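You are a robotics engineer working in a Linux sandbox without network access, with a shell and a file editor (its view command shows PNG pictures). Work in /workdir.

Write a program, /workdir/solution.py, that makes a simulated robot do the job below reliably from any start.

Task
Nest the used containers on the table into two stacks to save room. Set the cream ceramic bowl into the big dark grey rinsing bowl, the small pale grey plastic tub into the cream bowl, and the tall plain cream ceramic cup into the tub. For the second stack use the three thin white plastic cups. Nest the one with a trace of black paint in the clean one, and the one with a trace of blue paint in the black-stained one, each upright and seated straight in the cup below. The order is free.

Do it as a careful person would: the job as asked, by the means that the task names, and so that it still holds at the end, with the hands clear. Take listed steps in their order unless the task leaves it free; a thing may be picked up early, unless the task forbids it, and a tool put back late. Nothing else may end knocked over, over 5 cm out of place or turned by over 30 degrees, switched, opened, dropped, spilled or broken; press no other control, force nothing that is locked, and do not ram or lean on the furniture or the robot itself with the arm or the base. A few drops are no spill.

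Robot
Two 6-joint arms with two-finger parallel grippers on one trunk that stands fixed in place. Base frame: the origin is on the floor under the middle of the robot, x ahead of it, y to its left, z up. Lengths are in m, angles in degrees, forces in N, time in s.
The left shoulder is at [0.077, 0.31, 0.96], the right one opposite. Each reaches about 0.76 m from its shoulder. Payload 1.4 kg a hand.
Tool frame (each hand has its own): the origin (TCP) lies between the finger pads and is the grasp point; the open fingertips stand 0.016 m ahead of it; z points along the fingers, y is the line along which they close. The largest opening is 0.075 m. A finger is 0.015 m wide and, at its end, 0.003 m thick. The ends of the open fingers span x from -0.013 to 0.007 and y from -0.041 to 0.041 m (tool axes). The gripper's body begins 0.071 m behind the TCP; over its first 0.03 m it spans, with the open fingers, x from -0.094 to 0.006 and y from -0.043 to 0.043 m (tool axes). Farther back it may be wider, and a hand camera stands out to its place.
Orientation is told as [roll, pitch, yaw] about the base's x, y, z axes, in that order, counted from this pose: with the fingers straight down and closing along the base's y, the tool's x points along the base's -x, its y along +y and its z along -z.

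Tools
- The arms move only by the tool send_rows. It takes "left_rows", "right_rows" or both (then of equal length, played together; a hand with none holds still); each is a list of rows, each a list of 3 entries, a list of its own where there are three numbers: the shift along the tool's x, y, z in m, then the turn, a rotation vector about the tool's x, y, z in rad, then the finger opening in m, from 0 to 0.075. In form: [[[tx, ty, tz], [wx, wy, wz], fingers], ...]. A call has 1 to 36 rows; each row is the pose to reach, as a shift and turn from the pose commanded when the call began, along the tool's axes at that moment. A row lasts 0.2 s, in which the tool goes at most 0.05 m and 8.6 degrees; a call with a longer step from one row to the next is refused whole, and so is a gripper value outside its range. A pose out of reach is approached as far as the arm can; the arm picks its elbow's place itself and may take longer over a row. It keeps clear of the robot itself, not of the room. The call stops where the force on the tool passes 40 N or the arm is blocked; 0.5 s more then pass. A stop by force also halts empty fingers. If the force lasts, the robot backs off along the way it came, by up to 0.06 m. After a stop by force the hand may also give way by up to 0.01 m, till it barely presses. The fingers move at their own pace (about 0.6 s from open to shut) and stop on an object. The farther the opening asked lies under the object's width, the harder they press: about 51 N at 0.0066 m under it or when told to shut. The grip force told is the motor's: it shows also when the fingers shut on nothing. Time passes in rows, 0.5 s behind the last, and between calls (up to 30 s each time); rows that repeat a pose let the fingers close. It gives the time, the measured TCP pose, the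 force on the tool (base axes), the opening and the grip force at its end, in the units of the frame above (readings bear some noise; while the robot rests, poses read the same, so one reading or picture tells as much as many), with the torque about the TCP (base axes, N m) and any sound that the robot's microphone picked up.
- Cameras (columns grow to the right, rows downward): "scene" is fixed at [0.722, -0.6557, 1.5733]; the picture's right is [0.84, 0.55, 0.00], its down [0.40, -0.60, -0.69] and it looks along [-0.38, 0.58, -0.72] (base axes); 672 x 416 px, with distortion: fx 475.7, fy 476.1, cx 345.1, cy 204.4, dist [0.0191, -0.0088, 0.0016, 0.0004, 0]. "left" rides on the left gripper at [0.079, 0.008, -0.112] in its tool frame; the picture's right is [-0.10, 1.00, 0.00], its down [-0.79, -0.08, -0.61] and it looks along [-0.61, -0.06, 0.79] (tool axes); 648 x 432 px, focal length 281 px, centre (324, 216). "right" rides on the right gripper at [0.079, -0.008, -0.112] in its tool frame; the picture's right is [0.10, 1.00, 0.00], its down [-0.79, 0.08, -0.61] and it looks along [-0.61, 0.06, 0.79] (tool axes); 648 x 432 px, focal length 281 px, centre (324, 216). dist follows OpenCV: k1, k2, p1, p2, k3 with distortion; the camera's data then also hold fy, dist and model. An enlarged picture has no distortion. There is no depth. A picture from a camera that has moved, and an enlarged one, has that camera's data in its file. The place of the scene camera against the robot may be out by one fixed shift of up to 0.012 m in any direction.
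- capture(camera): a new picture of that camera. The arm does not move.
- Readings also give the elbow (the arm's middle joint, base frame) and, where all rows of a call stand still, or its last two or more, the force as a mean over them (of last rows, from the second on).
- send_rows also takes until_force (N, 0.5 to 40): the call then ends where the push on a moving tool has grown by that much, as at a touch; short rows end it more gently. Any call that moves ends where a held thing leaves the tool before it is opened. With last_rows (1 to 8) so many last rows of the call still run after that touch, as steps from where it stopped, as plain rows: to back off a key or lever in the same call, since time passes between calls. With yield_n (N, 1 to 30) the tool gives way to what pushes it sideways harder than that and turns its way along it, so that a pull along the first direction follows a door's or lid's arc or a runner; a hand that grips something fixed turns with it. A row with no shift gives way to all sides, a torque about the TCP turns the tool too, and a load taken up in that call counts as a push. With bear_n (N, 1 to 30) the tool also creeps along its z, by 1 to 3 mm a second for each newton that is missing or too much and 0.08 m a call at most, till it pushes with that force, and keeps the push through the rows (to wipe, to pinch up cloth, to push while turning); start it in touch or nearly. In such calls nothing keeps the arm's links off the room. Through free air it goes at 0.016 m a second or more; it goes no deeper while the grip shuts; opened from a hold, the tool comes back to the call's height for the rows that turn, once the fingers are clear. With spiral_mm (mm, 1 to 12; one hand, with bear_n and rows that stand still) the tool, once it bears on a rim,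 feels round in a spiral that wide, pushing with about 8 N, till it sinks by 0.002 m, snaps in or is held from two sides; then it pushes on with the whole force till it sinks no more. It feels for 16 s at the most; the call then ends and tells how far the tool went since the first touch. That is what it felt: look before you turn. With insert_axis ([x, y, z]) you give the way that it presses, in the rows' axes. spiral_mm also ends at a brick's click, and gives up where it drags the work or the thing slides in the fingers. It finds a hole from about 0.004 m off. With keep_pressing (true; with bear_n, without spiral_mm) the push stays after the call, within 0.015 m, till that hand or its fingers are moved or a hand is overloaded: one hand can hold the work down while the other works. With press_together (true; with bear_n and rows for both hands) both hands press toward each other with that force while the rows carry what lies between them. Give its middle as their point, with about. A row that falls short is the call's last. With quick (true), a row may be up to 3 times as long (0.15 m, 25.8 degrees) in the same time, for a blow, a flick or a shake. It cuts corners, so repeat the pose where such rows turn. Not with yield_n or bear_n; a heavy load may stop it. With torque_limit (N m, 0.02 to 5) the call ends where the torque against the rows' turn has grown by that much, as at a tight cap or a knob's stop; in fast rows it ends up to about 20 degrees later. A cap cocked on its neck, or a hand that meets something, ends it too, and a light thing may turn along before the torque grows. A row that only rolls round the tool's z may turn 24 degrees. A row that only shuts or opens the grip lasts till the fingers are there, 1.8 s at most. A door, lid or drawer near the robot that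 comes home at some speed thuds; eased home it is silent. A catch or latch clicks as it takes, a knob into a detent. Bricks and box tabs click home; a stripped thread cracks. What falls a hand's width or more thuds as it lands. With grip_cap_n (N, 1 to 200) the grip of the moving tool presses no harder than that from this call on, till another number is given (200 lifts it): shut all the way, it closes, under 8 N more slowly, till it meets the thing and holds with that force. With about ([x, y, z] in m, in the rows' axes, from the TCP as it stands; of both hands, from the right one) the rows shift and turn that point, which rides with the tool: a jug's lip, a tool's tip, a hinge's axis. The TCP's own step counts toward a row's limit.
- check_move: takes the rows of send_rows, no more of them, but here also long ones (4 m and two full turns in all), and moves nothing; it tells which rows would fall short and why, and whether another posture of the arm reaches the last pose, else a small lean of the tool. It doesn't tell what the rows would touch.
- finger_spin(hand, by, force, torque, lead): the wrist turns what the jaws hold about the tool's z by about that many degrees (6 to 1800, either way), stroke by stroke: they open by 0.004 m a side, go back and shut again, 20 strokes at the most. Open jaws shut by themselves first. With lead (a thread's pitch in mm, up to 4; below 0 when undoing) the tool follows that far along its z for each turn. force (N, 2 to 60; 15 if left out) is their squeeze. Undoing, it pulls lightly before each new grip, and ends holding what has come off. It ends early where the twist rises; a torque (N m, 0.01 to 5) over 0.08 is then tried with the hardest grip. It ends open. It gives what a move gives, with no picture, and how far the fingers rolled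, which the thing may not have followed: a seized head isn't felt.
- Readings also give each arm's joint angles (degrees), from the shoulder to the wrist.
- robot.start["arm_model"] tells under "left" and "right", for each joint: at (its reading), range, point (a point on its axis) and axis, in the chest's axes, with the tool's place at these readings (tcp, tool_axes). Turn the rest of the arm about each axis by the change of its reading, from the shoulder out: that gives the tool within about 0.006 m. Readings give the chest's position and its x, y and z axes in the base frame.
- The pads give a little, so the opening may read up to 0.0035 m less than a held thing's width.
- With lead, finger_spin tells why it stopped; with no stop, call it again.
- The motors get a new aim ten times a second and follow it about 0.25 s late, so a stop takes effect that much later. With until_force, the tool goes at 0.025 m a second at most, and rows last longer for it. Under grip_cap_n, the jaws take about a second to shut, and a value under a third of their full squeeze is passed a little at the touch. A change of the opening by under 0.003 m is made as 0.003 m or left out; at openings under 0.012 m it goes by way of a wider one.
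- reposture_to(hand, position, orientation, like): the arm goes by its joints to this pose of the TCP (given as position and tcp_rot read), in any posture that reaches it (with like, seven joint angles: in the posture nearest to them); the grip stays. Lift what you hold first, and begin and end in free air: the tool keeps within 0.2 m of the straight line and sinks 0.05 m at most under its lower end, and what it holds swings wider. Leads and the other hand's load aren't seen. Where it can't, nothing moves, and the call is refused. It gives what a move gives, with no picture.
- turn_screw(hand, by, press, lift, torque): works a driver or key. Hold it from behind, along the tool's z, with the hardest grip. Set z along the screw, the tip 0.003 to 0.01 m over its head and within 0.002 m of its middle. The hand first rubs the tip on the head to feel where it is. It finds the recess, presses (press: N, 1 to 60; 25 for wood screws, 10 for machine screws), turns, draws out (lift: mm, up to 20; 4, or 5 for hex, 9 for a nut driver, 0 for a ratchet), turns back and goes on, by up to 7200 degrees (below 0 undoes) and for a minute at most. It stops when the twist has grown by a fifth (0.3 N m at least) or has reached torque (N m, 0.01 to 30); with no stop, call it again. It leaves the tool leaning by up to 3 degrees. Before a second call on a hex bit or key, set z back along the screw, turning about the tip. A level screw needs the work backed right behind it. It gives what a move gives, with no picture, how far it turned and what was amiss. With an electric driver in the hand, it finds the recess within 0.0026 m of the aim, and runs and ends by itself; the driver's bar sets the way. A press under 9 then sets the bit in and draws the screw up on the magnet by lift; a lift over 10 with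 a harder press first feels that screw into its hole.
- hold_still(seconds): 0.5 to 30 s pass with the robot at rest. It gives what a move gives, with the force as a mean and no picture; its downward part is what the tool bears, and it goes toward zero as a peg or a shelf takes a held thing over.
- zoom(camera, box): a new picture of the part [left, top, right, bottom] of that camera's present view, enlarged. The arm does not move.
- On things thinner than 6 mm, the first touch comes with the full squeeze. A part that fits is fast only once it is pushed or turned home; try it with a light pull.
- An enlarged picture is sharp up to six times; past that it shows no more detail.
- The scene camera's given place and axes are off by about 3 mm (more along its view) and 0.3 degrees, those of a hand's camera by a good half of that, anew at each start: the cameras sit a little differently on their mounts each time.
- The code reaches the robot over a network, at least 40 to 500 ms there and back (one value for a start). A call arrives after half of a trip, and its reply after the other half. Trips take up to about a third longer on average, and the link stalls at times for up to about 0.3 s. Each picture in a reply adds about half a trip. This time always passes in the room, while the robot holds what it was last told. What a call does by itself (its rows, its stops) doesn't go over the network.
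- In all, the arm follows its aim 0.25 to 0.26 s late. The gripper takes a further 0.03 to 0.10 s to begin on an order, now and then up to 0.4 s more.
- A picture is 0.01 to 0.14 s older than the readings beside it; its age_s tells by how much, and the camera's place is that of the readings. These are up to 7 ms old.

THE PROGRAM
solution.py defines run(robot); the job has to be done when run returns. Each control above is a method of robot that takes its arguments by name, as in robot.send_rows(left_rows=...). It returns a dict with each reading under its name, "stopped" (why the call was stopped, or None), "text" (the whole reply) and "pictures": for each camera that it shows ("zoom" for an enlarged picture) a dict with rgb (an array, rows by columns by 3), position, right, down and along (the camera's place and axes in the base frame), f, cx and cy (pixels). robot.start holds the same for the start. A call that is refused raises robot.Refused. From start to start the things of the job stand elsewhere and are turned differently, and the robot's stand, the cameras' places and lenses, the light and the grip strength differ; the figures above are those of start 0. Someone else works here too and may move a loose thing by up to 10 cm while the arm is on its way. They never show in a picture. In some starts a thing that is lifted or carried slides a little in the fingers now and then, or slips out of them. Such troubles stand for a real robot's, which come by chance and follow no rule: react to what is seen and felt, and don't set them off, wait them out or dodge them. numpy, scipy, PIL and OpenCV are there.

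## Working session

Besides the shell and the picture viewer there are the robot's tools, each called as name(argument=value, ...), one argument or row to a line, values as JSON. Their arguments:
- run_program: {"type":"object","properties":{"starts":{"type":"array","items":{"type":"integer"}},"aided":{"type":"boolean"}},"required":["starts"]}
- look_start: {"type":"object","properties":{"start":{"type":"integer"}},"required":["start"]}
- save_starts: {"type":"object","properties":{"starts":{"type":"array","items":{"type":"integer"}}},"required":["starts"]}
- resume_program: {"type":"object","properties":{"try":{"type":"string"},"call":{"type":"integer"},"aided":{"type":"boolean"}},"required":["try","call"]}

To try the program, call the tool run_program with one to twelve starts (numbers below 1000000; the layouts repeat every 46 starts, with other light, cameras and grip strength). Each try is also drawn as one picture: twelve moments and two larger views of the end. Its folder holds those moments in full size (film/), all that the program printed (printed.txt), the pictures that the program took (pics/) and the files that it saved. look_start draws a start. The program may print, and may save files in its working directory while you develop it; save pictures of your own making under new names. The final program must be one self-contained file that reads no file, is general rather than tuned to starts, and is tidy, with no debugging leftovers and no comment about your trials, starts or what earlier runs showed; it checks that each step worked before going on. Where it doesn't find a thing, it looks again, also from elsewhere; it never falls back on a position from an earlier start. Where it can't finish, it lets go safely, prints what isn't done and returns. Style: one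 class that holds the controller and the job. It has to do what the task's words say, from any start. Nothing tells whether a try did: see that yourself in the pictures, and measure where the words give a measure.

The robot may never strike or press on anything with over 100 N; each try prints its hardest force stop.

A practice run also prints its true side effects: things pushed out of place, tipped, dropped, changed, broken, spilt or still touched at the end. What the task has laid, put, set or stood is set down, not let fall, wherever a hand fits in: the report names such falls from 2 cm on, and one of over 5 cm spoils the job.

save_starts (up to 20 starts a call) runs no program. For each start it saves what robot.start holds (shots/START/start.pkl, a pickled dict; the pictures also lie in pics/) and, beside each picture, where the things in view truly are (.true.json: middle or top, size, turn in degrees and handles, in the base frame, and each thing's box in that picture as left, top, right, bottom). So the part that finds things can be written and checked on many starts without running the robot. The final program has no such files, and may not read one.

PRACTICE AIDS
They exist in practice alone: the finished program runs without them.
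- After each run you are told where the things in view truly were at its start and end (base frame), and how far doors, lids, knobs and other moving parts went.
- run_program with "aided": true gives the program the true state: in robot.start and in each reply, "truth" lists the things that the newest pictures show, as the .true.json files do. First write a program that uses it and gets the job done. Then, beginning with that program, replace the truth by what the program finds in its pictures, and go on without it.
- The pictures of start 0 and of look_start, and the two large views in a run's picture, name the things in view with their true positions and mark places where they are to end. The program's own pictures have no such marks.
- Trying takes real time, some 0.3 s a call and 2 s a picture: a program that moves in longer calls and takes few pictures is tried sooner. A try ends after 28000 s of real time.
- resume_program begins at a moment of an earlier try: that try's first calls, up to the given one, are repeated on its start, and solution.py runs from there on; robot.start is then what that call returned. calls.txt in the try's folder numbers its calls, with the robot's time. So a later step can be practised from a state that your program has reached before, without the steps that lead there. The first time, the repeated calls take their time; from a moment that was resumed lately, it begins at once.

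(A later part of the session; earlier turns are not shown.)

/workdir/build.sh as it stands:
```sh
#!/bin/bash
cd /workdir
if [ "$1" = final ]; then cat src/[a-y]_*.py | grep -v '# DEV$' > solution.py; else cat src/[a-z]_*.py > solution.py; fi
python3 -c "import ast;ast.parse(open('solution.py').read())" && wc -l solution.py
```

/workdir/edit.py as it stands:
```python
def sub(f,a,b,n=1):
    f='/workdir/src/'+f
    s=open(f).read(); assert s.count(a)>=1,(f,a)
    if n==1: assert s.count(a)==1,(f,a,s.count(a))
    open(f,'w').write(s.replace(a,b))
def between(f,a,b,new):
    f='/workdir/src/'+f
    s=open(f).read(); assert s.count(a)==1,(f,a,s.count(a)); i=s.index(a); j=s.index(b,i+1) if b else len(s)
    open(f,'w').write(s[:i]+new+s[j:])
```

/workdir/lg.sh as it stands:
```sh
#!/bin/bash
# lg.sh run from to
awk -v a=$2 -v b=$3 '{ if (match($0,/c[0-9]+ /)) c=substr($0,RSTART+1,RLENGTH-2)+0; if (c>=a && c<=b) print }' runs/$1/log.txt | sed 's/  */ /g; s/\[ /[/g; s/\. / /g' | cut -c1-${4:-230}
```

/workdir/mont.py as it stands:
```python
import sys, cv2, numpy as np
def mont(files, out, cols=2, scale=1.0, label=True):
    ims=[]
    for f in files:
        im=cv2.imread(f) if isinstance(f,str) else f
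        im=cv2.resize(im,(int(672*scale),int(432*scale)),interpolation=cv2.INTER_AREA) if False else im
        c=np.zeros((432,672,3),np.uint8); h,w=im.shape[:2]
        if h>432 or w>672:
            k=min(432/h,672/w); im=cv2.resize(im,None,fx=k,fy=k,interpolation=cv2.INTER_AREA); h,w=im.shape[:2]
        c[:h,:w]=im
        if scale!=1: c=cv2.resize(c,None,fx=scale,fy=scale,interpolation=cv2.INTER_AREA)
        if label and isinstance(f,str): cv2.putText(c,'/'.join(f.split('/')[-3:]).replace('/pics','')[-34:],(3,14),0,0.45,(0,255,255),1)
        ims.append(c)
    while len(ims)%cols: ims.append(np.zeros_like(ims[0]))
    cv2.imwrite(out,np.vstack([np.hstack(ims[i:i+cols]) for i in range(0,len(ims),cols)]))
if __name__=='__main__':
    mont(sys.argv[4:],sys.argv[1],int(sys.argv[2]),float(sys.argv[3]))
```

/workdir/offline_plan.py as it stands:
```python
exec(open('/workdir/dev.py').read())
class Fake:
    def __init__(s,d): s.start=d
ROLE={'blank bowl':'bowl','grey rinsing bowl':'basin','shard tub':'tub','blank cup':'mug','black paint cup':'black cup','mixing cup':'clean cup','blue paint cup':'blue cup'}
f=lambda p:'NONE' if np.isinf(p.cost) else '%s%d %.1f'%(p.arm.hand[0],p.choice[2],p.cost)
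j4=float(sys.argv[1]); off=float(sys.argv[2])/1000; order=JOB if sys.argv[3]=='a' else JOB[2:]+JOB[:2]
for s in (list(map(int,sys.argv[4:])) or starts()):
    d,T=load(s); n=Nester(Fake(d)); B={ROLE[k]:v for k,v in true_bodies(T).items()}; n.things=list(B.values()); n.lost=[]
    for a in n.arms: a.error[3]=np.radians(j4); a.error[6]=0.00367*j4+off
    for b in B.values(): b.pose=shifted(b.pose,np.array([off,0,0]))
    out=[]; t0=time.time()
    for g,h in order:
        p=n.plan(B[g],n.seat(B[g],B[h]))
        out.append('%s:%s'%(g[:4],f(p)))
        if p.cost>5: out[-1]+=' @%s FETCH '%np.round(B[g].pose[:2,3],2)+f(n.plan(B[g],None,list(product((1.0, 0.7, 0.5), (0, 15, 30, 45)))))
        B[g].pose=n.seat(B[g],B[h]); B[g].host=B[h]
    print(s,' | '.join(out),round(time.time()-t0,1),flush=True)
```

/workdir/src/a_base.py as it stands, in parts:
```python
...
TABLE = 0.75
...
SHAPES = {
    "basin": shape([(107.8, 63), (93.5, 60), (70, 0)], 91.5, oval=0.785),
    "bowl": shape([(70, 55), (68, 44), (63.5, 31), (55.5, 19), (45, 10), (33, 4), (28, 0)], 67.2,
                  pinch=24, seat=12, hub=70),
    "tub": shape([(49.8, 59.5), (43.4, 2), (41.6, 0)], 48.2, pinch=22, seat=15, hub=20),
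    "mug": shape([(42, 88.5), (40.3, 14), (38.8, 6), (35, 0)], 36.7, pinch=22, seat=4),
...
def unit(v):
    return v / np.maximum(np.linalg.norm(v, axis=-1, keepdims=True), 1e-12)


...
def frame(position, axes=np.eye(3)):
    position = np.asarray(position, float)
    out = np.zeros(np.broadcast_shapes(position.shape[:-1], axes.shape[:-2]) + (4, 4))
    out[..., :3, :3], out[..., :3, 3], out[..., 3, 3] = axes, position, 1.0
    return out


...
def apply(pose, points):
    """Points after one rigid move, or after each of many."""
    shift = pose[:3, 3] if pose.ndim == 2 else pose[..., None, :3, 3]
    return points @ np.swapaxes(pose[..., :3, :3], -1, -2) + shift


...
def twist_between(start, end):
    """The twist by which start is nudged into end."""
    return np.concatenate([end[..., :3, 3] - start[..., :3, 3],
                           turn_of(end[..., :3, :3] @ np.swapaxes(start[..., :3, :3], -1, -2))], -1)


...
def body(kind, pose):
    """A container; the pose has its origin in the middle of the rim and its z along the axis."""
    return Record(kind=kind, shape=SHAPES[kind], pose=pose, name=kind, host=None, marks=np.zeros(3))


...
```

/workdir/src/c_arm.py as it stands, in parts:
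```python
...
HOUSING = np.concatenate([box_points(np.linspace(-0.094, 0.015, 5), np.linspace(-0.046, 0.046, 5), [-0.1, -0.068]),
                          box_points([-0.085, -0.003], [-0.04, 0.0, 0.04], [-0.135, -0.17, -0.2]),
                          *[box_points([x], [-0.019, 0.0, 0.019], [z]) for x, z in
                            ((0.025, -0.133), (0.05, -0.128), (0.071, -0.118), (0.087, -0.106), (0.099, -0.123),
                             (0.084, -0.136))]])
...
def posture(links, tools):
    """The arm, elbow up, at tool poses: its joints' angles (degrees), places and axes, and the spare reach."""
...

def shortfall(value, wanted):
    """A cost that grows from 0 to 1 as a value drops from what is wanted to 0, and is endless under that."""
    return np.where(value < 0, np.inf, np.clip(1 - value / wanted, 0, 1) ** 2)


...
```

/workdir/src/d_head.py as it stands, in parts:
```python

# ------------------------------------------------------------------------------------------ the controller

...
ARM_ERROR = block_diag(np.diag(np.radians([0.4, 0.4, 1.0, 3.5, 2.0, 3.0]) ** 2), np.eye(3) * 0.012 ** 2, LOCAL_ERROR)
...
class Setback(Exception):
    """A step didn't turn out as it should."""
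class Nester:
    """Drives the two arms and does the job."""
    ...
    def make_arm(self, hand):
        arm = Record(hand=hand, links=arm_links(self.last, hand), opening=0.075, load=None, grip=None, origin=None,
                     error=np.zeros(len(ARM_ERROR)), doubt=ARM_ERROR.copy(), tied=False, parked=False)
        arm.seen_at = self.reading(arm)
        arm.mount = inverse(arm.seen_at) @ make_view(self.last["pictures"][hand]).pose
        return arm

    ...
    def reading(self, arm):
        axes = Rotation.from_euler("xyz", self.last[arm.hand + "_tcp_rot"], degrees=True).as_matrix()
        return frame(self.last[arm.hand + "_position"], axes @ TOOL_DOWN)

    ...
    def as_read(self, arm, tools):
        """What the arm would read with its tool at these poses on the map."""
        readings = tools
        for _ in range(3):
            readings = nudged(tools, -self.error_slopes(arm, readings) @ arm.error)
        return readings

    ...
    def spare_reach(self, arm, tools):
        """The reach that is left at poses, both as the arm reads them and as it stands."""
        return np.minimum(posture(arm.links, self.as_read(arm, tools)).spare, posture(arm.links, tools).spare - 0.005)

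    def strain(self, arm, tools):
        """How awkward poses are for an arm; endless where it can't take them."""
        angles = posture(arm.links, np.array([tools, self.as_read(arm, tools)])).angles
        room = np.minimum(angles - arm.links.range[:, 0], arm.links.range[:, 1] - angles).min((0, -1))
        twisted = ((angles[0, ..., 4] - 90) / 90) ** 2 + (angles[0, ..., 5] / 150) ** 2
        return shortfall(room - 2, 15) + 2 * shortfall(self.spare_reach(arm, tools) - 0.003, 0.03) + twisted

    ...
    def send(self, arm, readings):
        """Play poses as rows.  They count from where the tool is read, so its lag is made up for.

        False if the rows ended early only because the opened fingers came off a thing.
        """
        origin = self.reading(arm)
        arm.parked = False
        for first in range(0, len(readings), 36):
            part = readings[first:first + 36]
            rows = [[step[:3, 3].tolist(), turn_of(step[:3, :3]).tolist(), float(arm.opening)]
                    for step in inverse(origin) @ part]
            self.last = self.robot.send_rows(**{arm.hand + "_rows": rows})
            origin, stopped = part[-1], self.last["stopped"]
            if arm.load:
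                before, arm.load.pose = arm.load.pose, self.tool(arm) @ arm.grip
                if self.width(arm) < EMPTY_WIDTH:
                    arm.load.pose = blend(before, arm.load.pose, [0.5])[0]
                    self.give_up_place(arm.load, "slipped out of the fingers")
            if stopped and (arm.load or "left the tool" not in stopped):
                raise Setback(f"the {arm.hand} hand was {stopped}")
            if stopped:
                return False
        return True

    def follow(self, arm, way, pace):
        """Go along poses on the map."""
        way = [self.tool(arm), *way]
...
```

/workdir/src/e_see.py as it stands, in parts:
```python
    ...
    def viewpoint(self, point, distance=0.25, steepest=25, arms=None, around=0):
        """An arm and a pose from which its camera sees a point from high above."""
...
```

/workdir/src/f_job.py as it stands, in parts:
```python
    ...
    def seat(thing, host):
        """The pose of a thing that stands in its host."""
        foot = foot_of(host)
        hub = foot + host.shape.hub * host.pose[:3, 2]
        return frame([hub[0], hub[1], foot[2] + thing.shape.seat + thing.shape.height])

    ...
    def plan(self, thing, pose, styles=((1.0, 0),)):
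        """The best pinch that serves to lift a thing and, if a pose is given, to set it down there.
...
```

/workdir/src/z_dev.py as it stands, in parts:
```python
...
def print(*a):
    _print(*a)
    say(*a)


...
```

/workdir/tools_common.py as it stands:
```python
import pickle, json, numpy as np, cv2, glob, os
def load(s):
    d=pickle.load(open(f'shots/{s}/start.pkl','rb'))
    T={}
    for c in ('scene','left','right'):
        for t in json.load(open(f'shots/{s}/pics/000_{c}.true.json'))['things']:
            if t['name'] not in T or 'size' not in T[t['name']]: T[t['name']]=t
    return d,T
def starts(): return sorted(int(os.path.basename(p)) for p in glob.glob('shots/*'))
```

```bash
cd /workdir && python3 - <<'EOF'
from edit import *
sub('src/c_arm.py','''def shortfall(value, wanted):''','''def off_the_body(links, tools):
    """How far the gripper keeps off the column that its arm turns on, and off the stand under that."""
    x, y, z = np.moveaxis(apply(tools, HOUSING) - links.foot, -1, 0)
    column = np.hypot(np.hypot(x, y), np.maximum(z - 0.024, 0)) - 0.053
    stand = np.hypot(np.maximum(x - 0.108, 0), np.maximum(z + 0.085, 0))
    return np.minimum(column, stand).min(-1)


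def shortfall(value, wanted):''')
sub('src/d_head.py','''doubt=ARM_ERROR.copy(), tied=False, parked=False)''','''doubt=ARM_ERROR.copy(), tied=False, parked=False, barred=[])''')
between('src/d_head.py','''        angles = posture(arm.links, np.array([tools, self.as_read(arm, tools)])).angles''','''    # ---------''','''        readings = self.as_read(arm, tools)
        angles = posture(arm.links, np.array([tools, readings])).angles
        room = np.minimum(angles - arm.links.range[:, 0], arm.links.range[:, 1] - angles).min((0, -1))
        twisted = ((angles[0, ..., 4] - 90) / 90) ** 2 + (angles[0, ..., 5] / 150) ** 2
        barred = sum(shortfall(np.linalg.norm(twist_between(pose, readings) * [10, 10, 10, 1, 1, 1], axis=-1) - 0.3, 0.2)
                     for pose in arm.barred)
        return shortfall(room - 2, 15) + 2 * shortfall(self.spare_reach(arm, tools) - 0.003, 0.03) + twisted \\
            + 3 * shortfall(off_the_body(arm.links, readings) - 0.022, 0.03) + barred

''')
sub('src/d_head.py','''            if stopped:
                return False
''','''            if stopped:
                return False
            if "out of reach" in self.last["text"] and np.linalg.norm((self.reading(arm) - origin)[:3, 3]) > 0.015:
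                arm.barred += [origin, self.reading(arm)]
                raise Setback(f"the {arm.hand} hand can't get to where it was sent")
''')
EOF
grep -n "def strain" -A16 src/d_head.py; cat edit.py; grep -n "def twist_between" -A8 src/a_base.py; grep -n "^def apply" -A6 src/a_base.py; python3 offline_plan.py 0 0 a
```

```text
84:    def strain(self, arm, tools):
85-        """How awkward poses are for an arm; endless where it can't take them."""
86-        angles = posture(arm.links, np.array([tools, self.as_read(arm, tools)])).angles
87-        room = np.minimum(angles - arm.links.range[:, 0], arm.links.range[:, 1] - angles).min((0, -1))
88-        twisted = ((angles[0, ..., 4] - 90) / 90) ** 2 + (angles[0, ..., 5] / 150) ** 2
89-        return shortfall(room - 2, 15) + 2 * shortfall(self.spare_reach(arm, tools) - 0.003, 0.03) + twisted
90-
91-    # --------------------------------------------------------------------------------------------- moving
92-
93-    def send(self, arm, readings):
94-        """Play poses as rows.  They count from where the tool is read, so its lag is made up for.
95-
96-        False if the rows ended early only because the opened fingers came off a thing.
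97-        """
98-        origin = self.reading(arm)
99-        arm.parked = False
100-        for first in range(0, len(readings), 36):
def sub(f,a,b,n=1):
    f='/workdir/src/'+f
    s=open(f).read(); assert s.count(a)>=1,(f,a)
    if n==1: assert s.count(a)==1,(f,a,s.count(a))
    open(f,'w').write(s.replace(a,b))
def between(f,a,b,new):
    f='/workdir/src/'+f
    s=open(f).read(); assert s.count(a)==1,(f,a,s.count(a)); i=s.index(a); j=s.index(b,i+1) if b else len(s)
    open(f,'w').write(s[:i]+new+s[j:])
100:def twist_between(start, end):
101-    """The twist by which start is nudged into end."""
102-    return np.concatenate([end[..., :3, 3] - start[..., :3, 3],
103-                           turn_of(end[..., :3, :3] @ np.swapaxes(start[..., :3, :3], -1, -2))], -1)
104-
105-
106-def box_points(x, y, z):
107-    return np.stack(np.meshgrid(x, y, z), -1).reshape(-1, 3)
108-
79:def apply(pose, points):
80-    """Points after one rigid move, or after each of many."""
81-    shift = pose[:3, 3] if pose.ndim == 2 else pose[..., None, :3, 3]
82-    return points @ np.swapaxes(pose[..., :3, :3], -1, -2) + shift
83-
84-
85-def motion(twist, pivot):
0 bowl:l20 1.2 | tub:l20 0.2 | mug:r55 1.7 | blac:r20 0.0 | blue:r20 0.0 2.1
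1 bowl:l20 1.2 | tub:l20 0.2 | mug:r55 1.9 | blac:r20 0.0 | blue:r20 0.0 2.1
2 bowl:l20 1.3 | tub:l20 0.2 | mug:r50 1.5 | blac:r20 0.0 | blue:r20 0.0 2.0
3 bowl:l20 1.3 | tub:l20 0.2 | mug:r50 1.2 | blac:r20 0.0 | blue:r20 0.1 1.9
4 bowl:l20 1.2 | tub:l20 0.2 | mug:r40 0.6 | blac:r20 0.0 | blue:r20 0.0 2.3
5 bowl:l20 1.2 | tub:l20 0.2 | mug:r60 3.5 | blac:r20 0.0 | blue:r20 0.0 2.2
6 bowl:l20 1.3 | tub:l60 8.1 @[0.76 0.16] FETCH l55 5.1 | mug:r50 1.2 | blac:r20 0.0 | blue:r20 0.0 7.9
7 bowl:l20 1.2 | tub:l20 0.2 | mug:r70 4.8 | blac:r20 0.0 | blue:r20 0.0 3.1
8 bowl:l30 1.8 | tub:l60 8.0 @[0.76 0.16] FETCH l60 4.9 | mug:r50 1.1 | blac:r20 0.0 | blue:r20 0.0 7.8
9 bowl:l20 1.2 | tub:l20 0.2 | mug:r65 2.5 | blac:r30 0.1 | blue:r30 0.1 2.5
10 bowl:l20 1.2 | tub:l20 0.3 | mug:r65 3.7 | blac:r20 0.0 | blue:r20 0.0 2.4
11 bowl:r20 1.2 | tub:r20 0.2 | mug:r50 1.1 | blac:r20 0.0 | blue:r20 0.0 2.8
12 bowl:l20 1.2 | tub:l20 0.2 | mug:r60 2.4 | blac:r20 0.0 | blue:r20 0.0 2.2
13 bowl:l20 1.2 | tub:l20 0.2 | mug:r65 2.5 | blac:r20 0.0 | blue:r20 0.0 2.0
14 bowl:l20 1.2 | tub:l30 0.3 | mug:r60 3.6 | blac:r30 0.4 | blue:r40 0.5 2.5
15 bowl:l20 1.2 | tub:l30 0.3 | mug:r50 1.2 | blac:r20 0.0 | blue:r20 0.0 2.1
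16 bowl:l20 1.2 | tub:l20 0.2 | mug:r40 0.6 | blac:r20 0.0 | blue:r20 0.0 2.7
17 bowl:l30 1.6 | tub:l40 0.7 | mug:r50 1.5 | blac:r20 0.0 | blue:r20 0.0 2.0
18 bowl:l20 1.2 | tub:l20 0.2 | mug:r50 1.2 | blac:r20 0.0 | blue:r20 0.0 2.0
19 bowl:l20 1.3 | tub:l30 0.3 | mug:r60 2.7 | blac:r20 0.0 | blue:r20 0.0 2.0Traceback (most recent call last):
  File "<stdin>", line 2, in <module>
  File "/workdir/edit.py", line 3, in sub
    s=open(f).read(); assert s.count(a)>=1,(f,a)
      ~~~~^^^
FileNotFoundError: [Errno 2] No such file or directory: '/workdir/src/src/c_arm.py'
```

```bash
cd /workdir && python3 - <<'EOF'
from edit import *
sub('c_arm.py','''def shortfall(value, wanted):''','''def off_the_body(links, tools):
    """How far the gripper keeps off the column that its arm turns on, and off the stand under that."""
    x, y, z = np.moveaxis(apply(tools, HOUSING) - links.foot, -1, 0)
    column = np.hypot(np.hypot(x, y), np.maximum(z - 0.024, 0)) - 0.053
    stand = np.hypot(np.maximum(x - 0.108, 0), np.maximum(z + 0.085, 0))
    return np.minimum(column, stand).min(-1)


def shortfall(value, wanted):''')
sub('d_head.py','''doubt=ARM_ERROR.copy(), tied=False, parked=False)''','''doubt=ARM_ERROR.copy(), tied=False, parked=False, barred=[])''')
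between('d_head.py','''        angles = posture(arm.links, np.array([tools, self.as_read(arm, tools)])).angles''','''    # ---------''','''        readings = self.as_read(arm, tools)
        angles = posture(arm.links, np.array([tools, readings])).angles
        room = np.minimum(angles - arm.links.range[:, 0], arm.links.range[:, 1] - angles).min((0, -1))
        twisted = ((angles[0, ..., 4] - 90) / 90) ** 2 + (angles[0, ..., 5] / 150) ** 2
        nears = [np.linalg.norm(twist_between(pose, readings) * [10, 10, 10, 1, 1, 1], axis=-1) for pose in arm.barred]
        return shortfall(room - 2, 15) + 2 * shortfall(self.spare_reach(arm, tools) - 0.003, 0.03) + twisted \\
            + 3 * shortfall(off_the_body(arm.links, readings) - 0.022, 0.03) \\
            + sum(shortfall(near - 0.3, 0.2) for near in nears)

''')
sub('d_head.py','''            if stopped:
                return False
''','''            if stopped:
                return False
            if "out of reach" in self.last["text"] and np.linalg.norm((self.reading(arm) - origin)[:3, 3]) > 0.015:
                arm.barred += [origin, self.reading(arm)]
                raise Setback(f"the {arm.hand} hand can't get to where it was sent")
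''')
EOF
python3 offline_plan.py 0 0 a
cat > near_plan.py <<'EOF'
exec(open('/workdir/dev.py').read())
class Fake:
    def __init__(s,d): s.start=d
f=lambda p:'  NONE ' if np.isinf(p.cost) else '%s%2d %.1f'%(p.arm.hand[0],p.choice[2],p.cost)
d,T=load(0)
for kind,hostkind in (('cup','cup'),('bowl','basin'),('tub','bowl'),('mug','tub')):
  for mode in ('pick','place'):
    print(kind,mode)
    for x in (0.22,0.25,0.28,0.32):
        row=[]
        for y in (-0.5,-0.4,-0.3,-0.2,-0.1,0.0):
            n=Nester(Fake(d)); n.lost=[]
            a,b=((x,y),(0.55,-0.25)) if mode=='pick' else ((0.55,-0.25),(x,y))
            g=body(kind,frame([*a,TABLE+SHAPES[kind].height])); h=body(hostkind,frame([*b,TABLE+SHAPES[hostkind].height])); n.things=[g,h]
            row.append(f(n.plan(g,n.seat(g,h))))
        print(' ',x,' | '.join(row),flush=True)
EOF
python3 near_plan.py
```

```text
0 bowl:l20 1.2 | tub:l20 0.2 | mug:r55 1.7 | blac:r20 0.0 | blue:r20 0.0 2.1
1 bowl:l20 1.2 | tub:l20 0.2 | mug:r55 1.9 | blac:r20 0.0 | blue:r20 0.0 2.1
2 bowl:l20 1.3 | tub:l20 0.2 | mug:r50 1.5 | blac:r20 0.0 | blue:r20 0.0 2.2
3 bowl:l20 1.3 | tub:l20 0.2 | mug:r50 1.2 | blac:r20 0.0 | blue:r20 0.1 2.1
4 bowl:l10 1.4 | tub:l20 0.2 | mug:r40 0.6 | blac:r20 0.0 | blue:r20 0.0 2.5
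5 bowl:l20 1.2 | tub:l20 0.2 | mug:r60 3.5 | blac:r20 0.0 | blue:r20 0.0 2.5
6 bowl:l20 1.3 | tub:l60 8.1 @[0.76 0.16] FETCH l55 5.1 | mug:r50 1.2 | blac:r20 0.0 | blue:r20 0.1 9.2
7 bowl:l20 1.2 | tub:l20 0.2 | mug:r70 4.8 | blac:r20 0.0 | blue:r20 0.0 2.3
8 bowl:l30 1.8 | tub:l60 8.0 @[0.76 0.16] FETCH l60 4.9 | mug:r50 1.1 | blac:r20 0.0 | blue:l20 0.0 8.5
9 bowl:l20 1.2 | tub:l20 0.2 | mug:r65 2.5 | blac:r30 0.1 | blue:r30 0.1 3.1
10 bowl:l20 1.2 | tub:l20 0.3 | mug:r65 3.7 | blac:r20 0.0 | blue:r20 0.0 2.6
11 bowl:r10 1.6 | tub:r20 0.2 | mug:r50 1.3 | blac:r20 0.1 | blue:r20 0.0 2.6
12 bowl:l20 1.2 | tub:l20 0.2 | mug:r60 2.4 | blac:r20 0.0 | blue:r20 0.0 2.7
13 bowl:l20 1.2 | tub:l20 0.2 | mug:r65 2.5 | blac:r20 0.0 | blue:r20 0.0 2.9
14 bowl:l20 1.2 | tub:l30 0.3 | mug:r60 3.6 | blac:r30 0.4 | blue:r40 0.5 3.0
15 bowl:l20 1.2 | tub:l30 0.3 | mug:r50 1.2 | blac:r20 0.0 | blue:r20 0.0 2.5
16 bowl:l20 1.2 | tub:l20 0.2 | mug:r40 0.6 | blac:r20 0.0 | blue:r20 0.0 2.0
17 bowl:l30 1.6 | tub:l40 0.7 | mug:r50 1.5 | blac:r20 0.0 | blue:r20 0.0 2.8
18 bowl:l20 1.2 | tub:l20 0.2 | mug:r50 1.2 | blac:r20 0.0 | blue:r20 0.0 2.5
19 bowl:l20 1.3 | tub:l30 0.3 | mug:r60 2.7 | blac:r20 0.0 | blue:r20 0.0 2.6
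cup pick
  0.22 r20 0.3 | r20 0.4 | r20 0.7 | r20 0.4 | r20 0.3 | r20 0.2
  0.25 r20 0.1 | r20 0.2 | r10 0.4 | r20 0.2 | r20 0.1 | r20 0.1
  0.28 r20 0.1 | r20 0.2 | r20 0.3 | r20 0.2 | r20 0.1 | r20 0.0
  0.32 r20 0.0 | r20 0.1 | r20 0.2 | r20 0.1 | r20 0.0 | r20 0.0
cup place
  0.22 r20 0.2 | r10 0.4 | r10 0.6 | r10 0.4 | r20 0.2 | r20 0.1
  0.25 r20 0.1 | r10 0.2 | r10 0.3 | r10 0.2 | r20 0.1 | r20 0.0
  0.28 r20 0.0 | r20 0.1 | r10 0.2 | r20 0.1 | r20 0.0 | r20 0.0
  0.32 r20 0.0 | r20 0.0 | r20 0.1 | r20 0.0 | r20 0.0 | r20 0.0
bowl pick
  0.22 r10 1.6 | r10 1.7 | r10 1.8 | r10 1.8 | r10 1.7 | r20 1.7
  0.25 r10 1.6 | r10 1.6 | r10 1.7 | r10 1.8 | r10 1.7 | r20 1.7
  0.28 r20 1.5 | r10 1.6 | r10 1.7 | r10 1.8 | r10 1.7 | r20 1.7
  0.32 r20 1.5 | r20 1.5 | r10 1.6 | r10 1.7 | r20 1.7 | r20 1.6
bowl place
  0.22 r10 1.5 | r10 1.6 | r10 1.8 | r10 1.6 | r10 1.5 | r20 1.4
  0.25 r10 1.5 | r10 1.6 | r10 1.8 | r10 1.6 | r10 1.5 | r20 1.4
  0.28 r10 1.5 | r10 1.6 | r10 1.8 | r10 1.6 | r10 1.5 | r20 1.5
  0.32 r20 1.6 | r10 1.7 | r10 1.9 | r10 1.7 | r20 1.6 | r20 1.6
tub pick
  0.22 r20 0.3 | r20 0.5 | r20 0.7 | r20 0.5 | r20 0.3 | r20 0.3
  0.25 r20 0.3 | r20 0.4 | r20 0.6 | r20 0.4 | r20 0.3 | r20 0.2
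  0.28 r20 0.2 | r20 0.3 | r20 0.5 | r20 0.3 | r20 0.2 | r20 0.2
  0.32 r20 0.2 | r20 0.3 | r20 0.4 | r20 0.3 | r20 0.2 | r20 0.2
tub place
  0.22 r20 0.3 | r20 0.5 | r20 0.8 | r20 0.5 | r20 0.3 | r20 0.3
  0.25 r20 0.3 | r20 0.4 | r20 0.6 | r20 0.4 | r20 0.3 | r20 0.2
  0.28 r20 0.2 | r20 0.4 | r10 0.5 | r20 0.4 | r20 0.2 | r20 0.2
  0.32 r20 0.2 | r20 0.3 | r20 0.4 | r20 0.3 | r20 0.2 | r20 0.2
mug pick
  0.22 r20 0.3 | r20 0.5 | r20 0.8 | r20 0.5 | r20 0.3 | r20 0.2
  0.25 r20 0.2 | r20 0.3 | r10 0.5 | r20 0.3 | r20 0.2 | r20 0.1
  0.28 r20 0.2 | r20 0.2 | r20 0.4 | r20 0.2 | r20 0.2 | r20 0.1
  0.32 r20 0.1 | r20 0.1 | r20 0.2 | r20 0.1 | r20 0.1 | r20 0.1
mug place
  0.22 r20 0.3 | r20 0.5 | r20 0.8 | r20 0.5 | r20 0.3 | r20 0.2
  0.25 r20 0.2 | r20 0.3 | r10 0.5 | r20 0.3 | r20 0.2 | r20 0.1
  0.28 r20 0.1 | r20 0.2 | r20 0.4 | r20 0.2 | r20 0.1 | r20 0.1
  0.32 r20 0.1 | r20 0.1 | r20 0.2 | r20 0.1 | r20 0.1 | r20 0.1
```

```bash
cd /workdir && cat > near_view.py <<'EOF'
exec(open('/workdir/dev.py').read())
class Fake:
    def __init__(s,d): s.start=d
d,T=load(0); n=Nester(Fake(d)); n.lost=[]
for opts in (dict(),dict(steepest=15),dict(distance=0.22,steepest=35,around=35),dict(distance=0.33)):
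    print(opts)
    for x in (0.22,0.25,0.28,0.32):
        row=[]
        for y in (-0.5,-0.4,-0.3,-0.2,-0.1,0.0):
            p=np.array([x,y,0.805]); r=n.viewpoint(p,**opts)
            if r is None: row.append('NONE'); continue
            c=(r[1]@r[0].mount)[:3,3]-p
            row.append('%s d%.2f s%2d'%(r[0].hand[0],np.linalg.norm(c),np.degrees(np.arccos(unit(c)[2]))))
        print(' ',x,' | '.join(row))
EOF
python3 near_view.py; ./build.sh
```

```text
{}
  0.22 r d0.25 s25 | r d0.25 s25 | l d0.25 s50 | r d0.25 s25 | l d0.25 s25 | l d0.25 s25
  0.25 r d0.25 s25 | r d0.25 s25 | r d0.25 s25 | r d0.25 s25 | l d0.25 s25 | l d0.25 s25
  0.28 r d0.25 s25 | r d0.25 s25 | r d0.25 s24 | r d0.25 s25 | r d0.25 s25 | l d0.25 s25
  0.32 r d0.25 s24 | r d0.25 s25 | r d0.25 s24 | r d0.25 s24 | r d0.25 s25 | l d0.25 s25
{'steepest': 15}
  0.22 r d0.25 s14 | r d0.25 s14 | r d0.25 s14 | r d0.25 s14 | r d0.25 s14 | r d0.25 s14
  0.25 r d0.25 s15 | r d0.25 s14 | r d0.25 s14 | r d0.25 s14 | r d0.25 s14 | r d0.25 s14
  0.28 r d0.25 s15 | r d0.25 s14 | r d0.25 s14 | r d0.25 s14 | r d0.25 s14 | r d0.25 s19
  0.32 r d0.25 s14 | r d0.25 s14 | r d0.25 s14 | r d0.25 s14 | r d0.25 s14 | r d0.25 s19
{'distance': 0.22, 'steepest': 35, 'around': 35}
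  0.22 r d0.22 s35 | r d0.22 s34 | l d0.22 s55 | l d0.22 s40 | r d0.22 s34 | r d0.22 s34
  0.25 r d0.22 s35 | r d0.22 s34 | r d0.22 s35 | r d0.22 s35 | r d0.22 s35 | r d0.22 s34
  0.28 r d0.22 s34 | r d0.22 s34 | r d0.22 s34 | r d0.22 s35 | r d0.22 s34 | r d0.22 s35
  0.32 r d0.22 s35 | r d0.22 s34 | r d0.22 s34 | r d0.22 s35 | r d0.22 s34 | r d0.22 s34
{'distance': 0.33}
  0.22 r d0.33 s25 | r d0.33 s25 | r d0.33 s25 | r d0.33 s25 | r d0.33 s25 | r d0.33 s25
  0.25 r d0.33 s25 | r d0.33 s25 | r d0.33 s25 | r d0.33 s25 | r d0.33 s25 | r d0.33 s25
  0.28 r d0.33 s25 | r d0.33 s24 | r d0.33 s25 | r d0.33 s25 | r d0.33 s25 | r d0.33 s25
  0.32 r d0.33 s25 | r d0.33 s25 | r d0.33 s24 | r d0.33 s25 | r d0.33 s25 | r d0.33 s29
1851 solution.py
```

run_program(
  starts=[24,100,103,142,144],
  aided=true,
)

```text
start 24: the program ran to its end; ended at 466 s after 337 calls; force stops 0; side effects: none; picture: runs/032_start24/film.png
truly, at the start (base frame, m): blank bowl middle [0.691, 0.388, 0.778], turned -43.0 degrees; grey rinsing bowl middle [0.544, 0.115, 0.782], turned 124.0 degrees; shard tub middle [0.764, 0.156, 0.78], turned -135.0 degrees; blank cup middle [0.56, -0.246, 0.795], turned -122.0 degrees; black paint cup middle [0.377, 0.002, 0.778], turned 136.0 degrees; mixing cup middle [0.412, -0.185, 0.778], turned 162.0 degrees; blue paint cup middle [0.278, -0.221, 0.778], turned -42.0 degrees; leopard spotted pot middle [0.396, -0.449, 0.845], turned -135.0 degrees
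truly, at the end (base frame, m): blank bowl middle [0.546, 0.116, 0.785], turned -83.0 degrees; grey rinsing bowl middle [0.545, 0.116, 0.782], turned 123.0 degrees; shard tub middle [0.545, 0.115, 0.802], turned -145.0 degrees; blank cup middle [0.545, 0.116, 0.821], turned -82.0 degrees; black paint cup middle [0.415, -0.182, 0.809], turned 111.0 degrees; mixing cup middle [0.415, -0.182, 0.778], turned 161.0 degrees; blue paint cup middle [0.414, -0.181, 0.841], turned -86.0 degrees; lid middle [0.29, -0.788, 0.893], turned -145.0 degrees; foam dabber middle [0.275, -0.622, 0.756], turned -29.0 degrees; water jug middle [0.163, -0.841, 0.822], turned -125.0 degrees; blank tile middle [0.071, -0.354, 0.754], turned -135.0 degrees; leopard spotted pot middle [0.396, -0.449, 0.845], turned -135.0 degrees; paint bottle middle [0.29, -0.788, 0.824], turned -145.0 degrees; lilac turntable middle [0.378, -0.454, 0.782], turned to -0.0 degrees (shut 0.0, open 360.0); blank plate middle [0.0, -0.792, 0.76], turned -135.0 degrees; banding wheel middle [0.378, -0.454, 0.761], turned -135.0 degrees
truly, parts that move: lilac turntable turns from 0 (shut) to 360 (open) degrees: -0 at the start, -0 to -0 on the way, -0 at the end; kitchen scale tare button slides from 0 (shut) to 2 (open) mm: -0 at the start, -0 to -0 on the way, -0 at the end
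Setback: the bowl is no longer where it was.
  at c35 t60
  regain c48 ['bowl'] [684. 317. 780.] lean 0 truth [0.69, 0.318, 0.778] 0
Setback: the tub doesn't sit straight.
  at c155 t243
END [('tub', 1.1), ('black', 0.0), ('mug', 1.4), ('blue', 0.0), ('bowl', 1.1)] truth [('bowl', 1), ('tub', 1), ('mug', 1), ('black', 1), ('blue', 1)]
END t465 calls 337 cpu 69

start 100: the program ran to its end; ended at 398 s after 253 calls; force stops 0; side effects: none; picture: runs/032_start100/film.png
truly, at the start (base frame, m): blank bowl middle [0.7, 0.373, 0.778], turned 4.0 degrees; grey rinsing bowl middle [0.552, 0.103, 0.782], turned 128.0 degrees; shard tub middle [0.764, 0.156, 0.78], turned -135.0 degrees; blank cup middle [0.65, -0.131, 0.795], turned 54.0 degrees; black paint cup middle [0.368, 0.064, 0.778], turned 76.0 degrees; mixing cup middle [0.392, -0.069, 0.778], turned 173.0 degrees; blue paint cup middle [0.269, -0.163, 0.778], turned 19.0 degrees; blank tile middle [0.071, -0.354, 0.754], turned -135.0 degrees; leopard spotted pot middle [0.396, -0.449, 0.845], turned -135.0 degrees
truly, at the end (base frame, m): blank bowl middle [0.551, 0.104, 0.785], turned -30.0 degrees; grey rinsing bowl middle [0.55, 0.104, 0.782], turned 125.0 degrees; shard tub middle [0.551, 0.104, 0.802], turned -150.0 degrees; blank cup middle [0.551, 0.104, 0.821], turned 84.0 degrees; black paint cup middle [0.395, -0.069, 0.809], turned 52.0 degrees; mixing cup middle [0.395, -0.069, 0.778], turned 175.0 degrees; blue paint cup middle [0.395, -0.069, 0.842], turned -13.0 degrees; foam dabber middle [0.275, -0.622, 0.756], turned -29.0 degrees; water jug middle [0.163, -0.841, 0.822], turned -125.0 degrees; paint bottle middle [0.29, -0.788, 0.824], turned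 -145.0 degrees; blank tile middle [0.071, -0.354, 0.754], turned -135.0 degrees; leopard spotted pot middle [0.396, -0.449, 0.845], turned -135.0 degrees; blank plate middle [0.0, -0.792, 0.76], turned -135.0 degrees; lilac turntable middle [0.378, -0.454, 0.782], turned to -0.0 degrees (shut 0.0, open 360.0); banding wheel middle [0.378, -0.454, 0.761], turned -135.0 degrees; small test tile middle [0.442, -0.669, 0.752], turned -117.0 degrees
truly, parts that move: lilac turntable turns from 0 (shut) to 360 (open) degrees: -0 at the start, -0 to -0 on the way, -0 at the end; kitchen scale tare button slides from 0 (shut) to 2 (open) mm: -0 at the start, -0 to -0 on the way, -0 at the end
END [('mug', 2.0), ('bowl', 1.4), ('black', 0.0), ('tub', 2.0), ('blue', 0.0)] truth [('tub', 2), ('mug', 2)]
END t397 calls 253 cpu 57

start 103: the program ran to its end; ended at 328 s after 234 calls; force stops 0; side effects: none; picture: runs/032_start103/film.png
truly, at the start (base frame, m): blank bowl middle [0.331, 0.035, 0.778], turned -6.0 degrees; grey rinsing bowl middle [0.343, -0.203, 0.782], turned -20.0 degrees; shard tub middle [0.48, 0.0, 0.78], turned -90.0 degrees; blank cup middle [0.7, -0.367, 0.795], turned 16.0 degrees; black paint cup middle [0.247, -0.485, 0.778], turned -24.0 degrees; mixing cup middle [0.474, -0.422, 0.778], turned 43.0 degrees; blue paint cup middle [0.454, -0.563, 0.778], turned -162.0 degrees; rubber stamp middle [0.57, 0.28, 0.789], turned -90.0 degrees
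truly, at the end (base frame, m): blank bowl middle [0.34, -0.207, 0.788], turned 38.0 degrees; grey rinsing bowl middle [0.341, -0.207, 0.782], turned -19.0 degrees; shard tub middle [0.339, -0.206, 0.806], turned -107.0 degrees; blank cup middle [0.339, -0.206, 0.824], turned 59.0 degrees; black paint cup middle [0.468, -0.418, 0.81], turned 30.0 degrees; mixing cup middle [0.468, -0.418, 0.778], turned 42.0 degrees; blue paint cup middle [0.468, -0.418, 0.842], turned -142.0 degrees
truly, parts that move: kitchen scale tare button slides from 0 (shut) to 2 (open) mm: -0 at the start, -0 to -0 on the way, -0 at the end; lilac turntable turns from 0 (shut) to 360 (open) degrees: -0 at the start, -0 to -0 on the way, -0 at the end
END [('bowl', 1.8), ('black', 0.0), ('tub', 1.1), ('mug', 1.6), ('blue', 0.0)] truth [('bowl', 2), ('tub', 2), ('mug', 2)]
END t327 calls 234 cpu 48

start 142: the program ran to its end; ended at 466 s after 302 calls; force stops 0; side effects: none; picture: runs/032_start142/film.png
truly, at the start (base frame, m): blank bowl middle [0.329, 0.244, 0.778], turned -79.0 degrees; grey rinsing bowl middle [0.378, -0.013, 0.782], turned 14.0 degrees; shard tub middle [0.53, 0.2, 0.78], turned -90.0 degrees; blank cup middle [0.671, -0.253, 0.795], turned -132.0 degrees; black paint cup middle [0.368, -0.18, 0.778], turned 48.0 degrees; mixing cup middle [0.506, -0.191, 0.778], turned -51.0 degrees; blue paint cup middle [0.477, -0.352, 0.778], turned 45.0 degrees; kitchen scale tare button middle [0.618, 0.169, 0.769], slid to -0.0 (shut 0.0, open 0.002); wooden stirring stick middle [0.65, 0.11, 0.754], turned 0.0 degrees
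truly, at the end (base frame, m): blank bowl middle [0.471, -0.012, 0.789], turned -123.0 degrees; grey rinsing bowl middle [0.471, -0.013, 0.782], turned 12.0 degrees; shard tub middle [0.472, -0.013, 0.806], turned -119.0 degrees; blank cup middle [0.472, -0.013, 0.825], turned -106.0 degrees; black paint cup middle [0.511, -0.197, 0.809], turned 47.0 degrees; mixing cup middle [0.511, -0.197, 0.778], turned -52.0 degrees; blue paint cup middle [0.511, -0.197, 0.842], turned 62.0 degrees; blank tile middle [0.4, -0.65, 0.754], turned -90.0 degrees; blank tile middle [0.4, -0.78, 0.754], turned -90.0 degrees
truly, parts that move: kitchen scale tare button slides from 0 (shut) to 2 (open) mm: -0 at the start, -0 to -0 on the way, -0 at the end; lilac turntable turns from 0 (shut) to 360 (open) degrees: -0 at the start, -0 to -0 on the way, -0 at the end
Setback: the bowl slipped out of the fingers.
  at c38 t68
  regain c48 ['bowl'] [344. 143. 776.] lean 0 truth [0.336, 0.14, 0.778] 0
Setback: the basin is no longer where it was.
  at c66 t107
  regain c94 ['basin'] [478. -10. 777.] lean 0 truth [0.471, -0.014, 0.782] 0
END [('blue', 0.0), ('mug', 1.3), ('black', 0.0), ('tub', 1.3), ('bowl', 1.3)] truth [('bowl', 1), ('tub', 1), ('mug', 1), ('black', 1), ('blue', 1)]
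END t464 calls 302 cpu 64

start 144: the program ran to its end; ended at 404 s after 312 calls; force stops 0; side effects: none; picture: runs/032_start144/film.png
truly, at the start (base frame, m): blank bowl middle [0.674, 0.286, 0.778], turned -28.0 degrees; grey rinsing bowl middle [0.549, 0.109, 0.782], turned -63.0 degrees; shard tub middle [0.764, 0.156, 0.78], turned -135.0 degrees; blank cup middle [0.641, -0.271, 0.795], turned 37.0 degrees; black paint cup middle [0.315, -0.049, 0.778], turned 81.0 degrees; mixing cup middle [0.475, -0.105, 0.778], turned -8.0 degrees; blue paint cup middle [0.31, -0.193, 0.778], turned 30.0 degrees; blank tile middle [0.071, -0.354, 0.754], turned -135.0 degrees; leopard spotted pot middle [0.396, -0.449, 0.845], turned -135.0 degrees
truly, at the end (base frame, m): blank bowl middle [0.553, 0.107, 0.786], turned -61.0 degrees; grey rinsing bowl middle [0.551, 0.109, 0.782], turned -63.0 degrees; shard tub middle [0.553, 0.108, 0.803], turned -124.0 degrees; blank cup middle [0.553, 0.108, 0.822], turned 65.0 degrees; black paint cup middle [0.47, -0.107, 0.809], turned 70.0 degrees; mixing cup middle [0.47, -0.107, 0.778], turned -6.0 degrees; blue paint cup middle [0.469, -0.106, 0.841], turned 17.0 degrees; lid middle [0.29, -0.788, 0.893], turned -145.0 degrees; foam dabber middle [0.275, -0.622, 0.756], turned -29.0 degrees; water jug middle [0.163, -0.841, 0.822], turned -125.0 degrees; paint bottle middle [0.29, -0.788, 0.824], turned -145.0 degrees; blank tile middle [0.071, -0.354, 0.754], turned -135.0 degrees; leopard spotted pot middle [0.396, -0.449, 0.845], turned -135.0 degrees; blank plate middle [0.0, -0.792, 0.76], turned -135.0 degrees; lilac turntable middle [0.378, -0.454, 0.782], turned to -0.0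 degrees (shut 0.0, open 360.0); banding wheel middle [0.378, -0.454, 0.761], turned -135.0 degrees
truly, parts that move: lilac turntable turns from 0 (shut) to 360 (open) degrees: -0 at the start, -0 to -0 on the way, -0 at the end; kitchen scale tare button slides from 0 (shut) to 2 (open) mm: -0 at the start, -0 to -0 on the way, -0 at the end
END [('bowl', 1.8), ('tub', 1.1), ('mug', 1.4), ('black', 0.0), ('blue', 0.0)] truth [('bowl', 2), ('tub', 1), ('mug', 1), ('black', 1)]
END t403 calls 312 cpu 63
```

```bash
cd /workdir && grep -c "out of reach" runs/032_*/log.txt; ./lg.sh 032_start24 118 190 230
```

```text
runs/032_start100/log.txt:0
runs/032_start103/log.txt:1
runs/032_start142/log.txt:0
runs/032_start144/log.txt:0
runs/032_start24/log.txt:0
c118 t192 l grasp:1386 sup0.63/87 d[0.2 0.1 -0.5] [0.1 -0.1 0 ] w33.9 g0 F[2 0 1.] 
 place tub True 0.63/87 [-0.1 0 0 ]
 c118 grasp [2.2 -0.2 -0.2] F [2 0 1.]
c122 t197 l advance:1630 sup0.00/0 d[-0 0 0.] [-0 -0 -0.] w4.8 g54 F[8 -0 -1.] | grip0.75/73 [-1.2 2.1 1.9] [0.9 -0.3 -2.3] lean2.5 z0.7875 tub@[716 209.] z0.788 t1 y-117
c126 t210 l place:1466 sup0.70/147 d[-0.9 3.5 -1.9] [-0.3 0.2 0.7] w4.8 g54 F[3 1 -2.] | grip0.62/73 [0.1 0.1 0 ] [-0.7 -0.6 -0.5] lean0.2 z0.8687 tub@[448 199.] z0.872 t2 y-121
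 place bowl True 0.73/104 [0.2 -0.3 -0.2]
c129 t214 l place:1468 sup0.68/85 d[-1.8 2 1.4] [0.1 -0.2 -0.1] w4.6 g54 F[-5 1 -0.] | grip0.71/73 [-0.1 -0 0.4] [-0.4 0.1 -0.3] lean0.2 z0.8419 tub@[540 117.] z0.843 t2 y-122
 place bowl True 0.68/86 [0 0 0.1]
 c130 down [3.7 -0.4 5.2 55 ] F [2 -0 3.]
 c131 down [1 0.6 0.5 55 ] F [0 1 2.]
c132 t217 l place:1470 sup0.68/104 d[-1 0.4 0 ] [-0 -0.4 -0.1] w4.6 g54 F[0 1 2.] | grip0.71/74 [0.1 0.1 -0.6] [0.4 0.4 0.8] lean0.7 z0.8287 tub@[542 117.] z0.830 t2 y-121
 place bowl True 0.68/101 [-0 0.1 0.2]
 c133 bias [-1.2 0.7 0 ] F [0 1 2.]
 c134 down [-1.3 -0.1 -0 48 ] F [-4 3 2.]
c135 t219 l hover:1451 sup0.71/113 d[-0 0.1 0.2] [0 -0.2 -0 ] w4.6 g54 F[-4 3 2.] | grip0.73/74 [-0 0 0.1] [0.5 0.1 0.3] lean0.3 z0.8216 tub@[543 115.] z0.823 t2 y-122
 place bowl True 0.70/113 [-0.5 0 0.1]
 c136 down [-0.5 0.3 -1.2 44 ] F [-1 0 2.]
 c137 down [-0.4 0.1 1.6 35 ] F [-1 1 2.]
 c138 down [1.4 -0.1 0.1 26 ] F [-1 0 2.]
 c139 down [-1 -0.3 -2 17 ] F [-2 1 2.]
 c140 down [1.6 -0.7 2.9 8 ] F [1 -0 2.]
c141 t225 l place:1481 sup0.51/158 d[0.6 -0.4 0.4] [0.2 0.4 -0.2] w4.6 g54 F[1 -0 2.] | grip0.80/45 [-0.8 -0.7 -0 ] [-0.5 0.7 0.7] lean1.2 z0.7855 tub@[544 114.] z0.786 t2 y-121
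 REL tub truth [1 -1.]
 c142 touch [5.6 6 ] F [-0 1 3.]
 c143 touch [1.9 4.1] F [-3 1 2.]
 c144 touch [2.6 1.5] F [-0 1 2.]
 c145 touch [0.8 0.8] F [-1 1 2.]
c149 t235 l place:1485 sup0.44/245 d[-1.4 -0.1 -0.3] [-0.1 -0.3 0.1] w30.7 g0 F[1 -0 -1.] tub@[539 116.] z0.773 t10 y-140 bowl@[544 114.] z0.758 t1 y-84
 c149 seat [-7.2 -3.6 15.2 8.7 77.5] F [1 -0 -1.]
c152 t240 l look_at:1117 sup0.72/623 d[0.1 3.2 2.1] [0.1 -0 0.2] w75.0 g0 F[-7 3 -2.] 
 c152 seat [-8.5 -3.8 16 9.2 78.2] F [-7 3 -2.]
c155 t243 l look_at:1117 sup0.75/505 d[-0.3 -0.4 -0.1] [-0.1 -0 -0.2] w75.0 g0 F[2 -1 1.] 
 c155 seat [-8.7 -3.6 16 9.3 76.7] F [2 -1 1.]
Setback: the tub doesn't sit straight.
 at c155 t243
PLAN tub True ('left', 30, 1, 0.5)
c158 t246 l grasp:1379 sup0.78/371 d[-0.7 -1.5 0 ] [0 -0 -0.2] w17.0 g0 F[10 -2 2.] 
 place tub True 0.81/157 [0.1 0 -0.1]
c161 t250 l grasp:1382 sup0.68/336 d[0.1 -0 0.6] [0.1 0 0 ] w17.0 g0 F[0 -0 2.] 
 place tub True 0.67/162 [0.2 -0.3 -0.9]
c164 t254 l grasp:1386 sup0.60/293 d[0.3 2 -0.4] [-0.2 0.1 0.2] w17.0 g0 F[2 -0 1.] 
 place tub True 0.77/123 [-0.1 -0 0.2]
 c164 grasp [-1.1 2 0.4] F [2 -0 1.]
c169 t261 l advance:1630 sup0.67/115 d[-2.1 -1.6 0 ] [-0.2 0.4 -0 ] w2.9 g54 F[-1 1 -2.] | grip0.65/124 [-2.9 2.8 2 ] [-0.4 1.3 -4.1] lean10.9 z0.8424 basin@[545 116.] z0.750 t0 y123 tub@[542 116.] z0.842 t11 y-134 bowl@[546 116.]
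c172 t265 l place:1468 sup0.65/158 d[0 -0.9 0.1] [0.2 0 0.2] w2.9 g54 F[-5 0 -2.] | grip0.69/123 [0.2 0.6 -0.5] [-0.5 -0.2 -0 ] lean1.0 z0.8418 tub@[542 116.] z0.841 t1 y-144
 place bowl True 0.69/107 [0.8 -0.1 -1.2]
 c173 down [4.7 -0.8 13.9 55 ] F [-6 1 -0.]
 c174 down [-0.9 2 -2.8 55 ] F [-9 2 -1.]
c175 t269 l place:1470 sup0.69/163 d[0.3 0.5 0.7] [-0 -0.2 0.1] w2.9 g54 F[-9 2 -1.] | grip0.69/124 [0 -0 0.1] [-0.3 -0.1 -0.6] lean0.2 z0.8244 tub@[544 117.] z0.823 t0 y-145
 place bowl True 0.72/125 [0.2 0 -0.3]
 c176 bias [-0.2 -0.5 -0 ] F [-9 2 -1.]
 c177 down [1.5 -0.1 0 48 ] F [4 -0 1.]
c178 t271 l hover:1451 sup0.75/155 d[0 0.8 -0.6] [-0.1 -0.1 0 ] w2.9 g54 F[4 -0 1.] | grip0.67/124 [-0.2 -0.6 0.6] [-0.2 0 -0.9] lean0.4 z0.8188 tub@[547 116.] z0.818 t0 y-145
 place bowl True 0.73/127 [0.2 -0 -0.1]
 c179 down [-0.5 -0.2 4.3 35 ] F [-0 1 2.]
 c180 down [-0.3 0.6 -2 35 ] F [0 0 1.]
 c181 down [0.9 -0.1 1.8 26 ] F [1 0 2.]
 c182 down [0.3 -0.3 -0.7 17 ] F [-0 0 2.]
 c183 down [-0.3 -0.6 0.1 8 ] F [-1 2 2.]
c184 t278 l place:1481 sup0.64/161 d[-0.4 0.8 0.5] [-0 -0.3 0.2] w2.9 g54 F[-1 2 2.] | grip0.76/108 [-0.7 -1 1.1] [-0.6 -0.5 -0.7] lean0.8 z0.7801 tub@[545 117.] z0.780 t1 y-144
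 REL tub truth [-1 1.]
 c185 touch [2.6 5.2] F [0 1 1.]
 c186 touch [3.1 2.1] F [0 1 2.]
 c187 touch [1.1 1.1] F [-0 0 2.]
```

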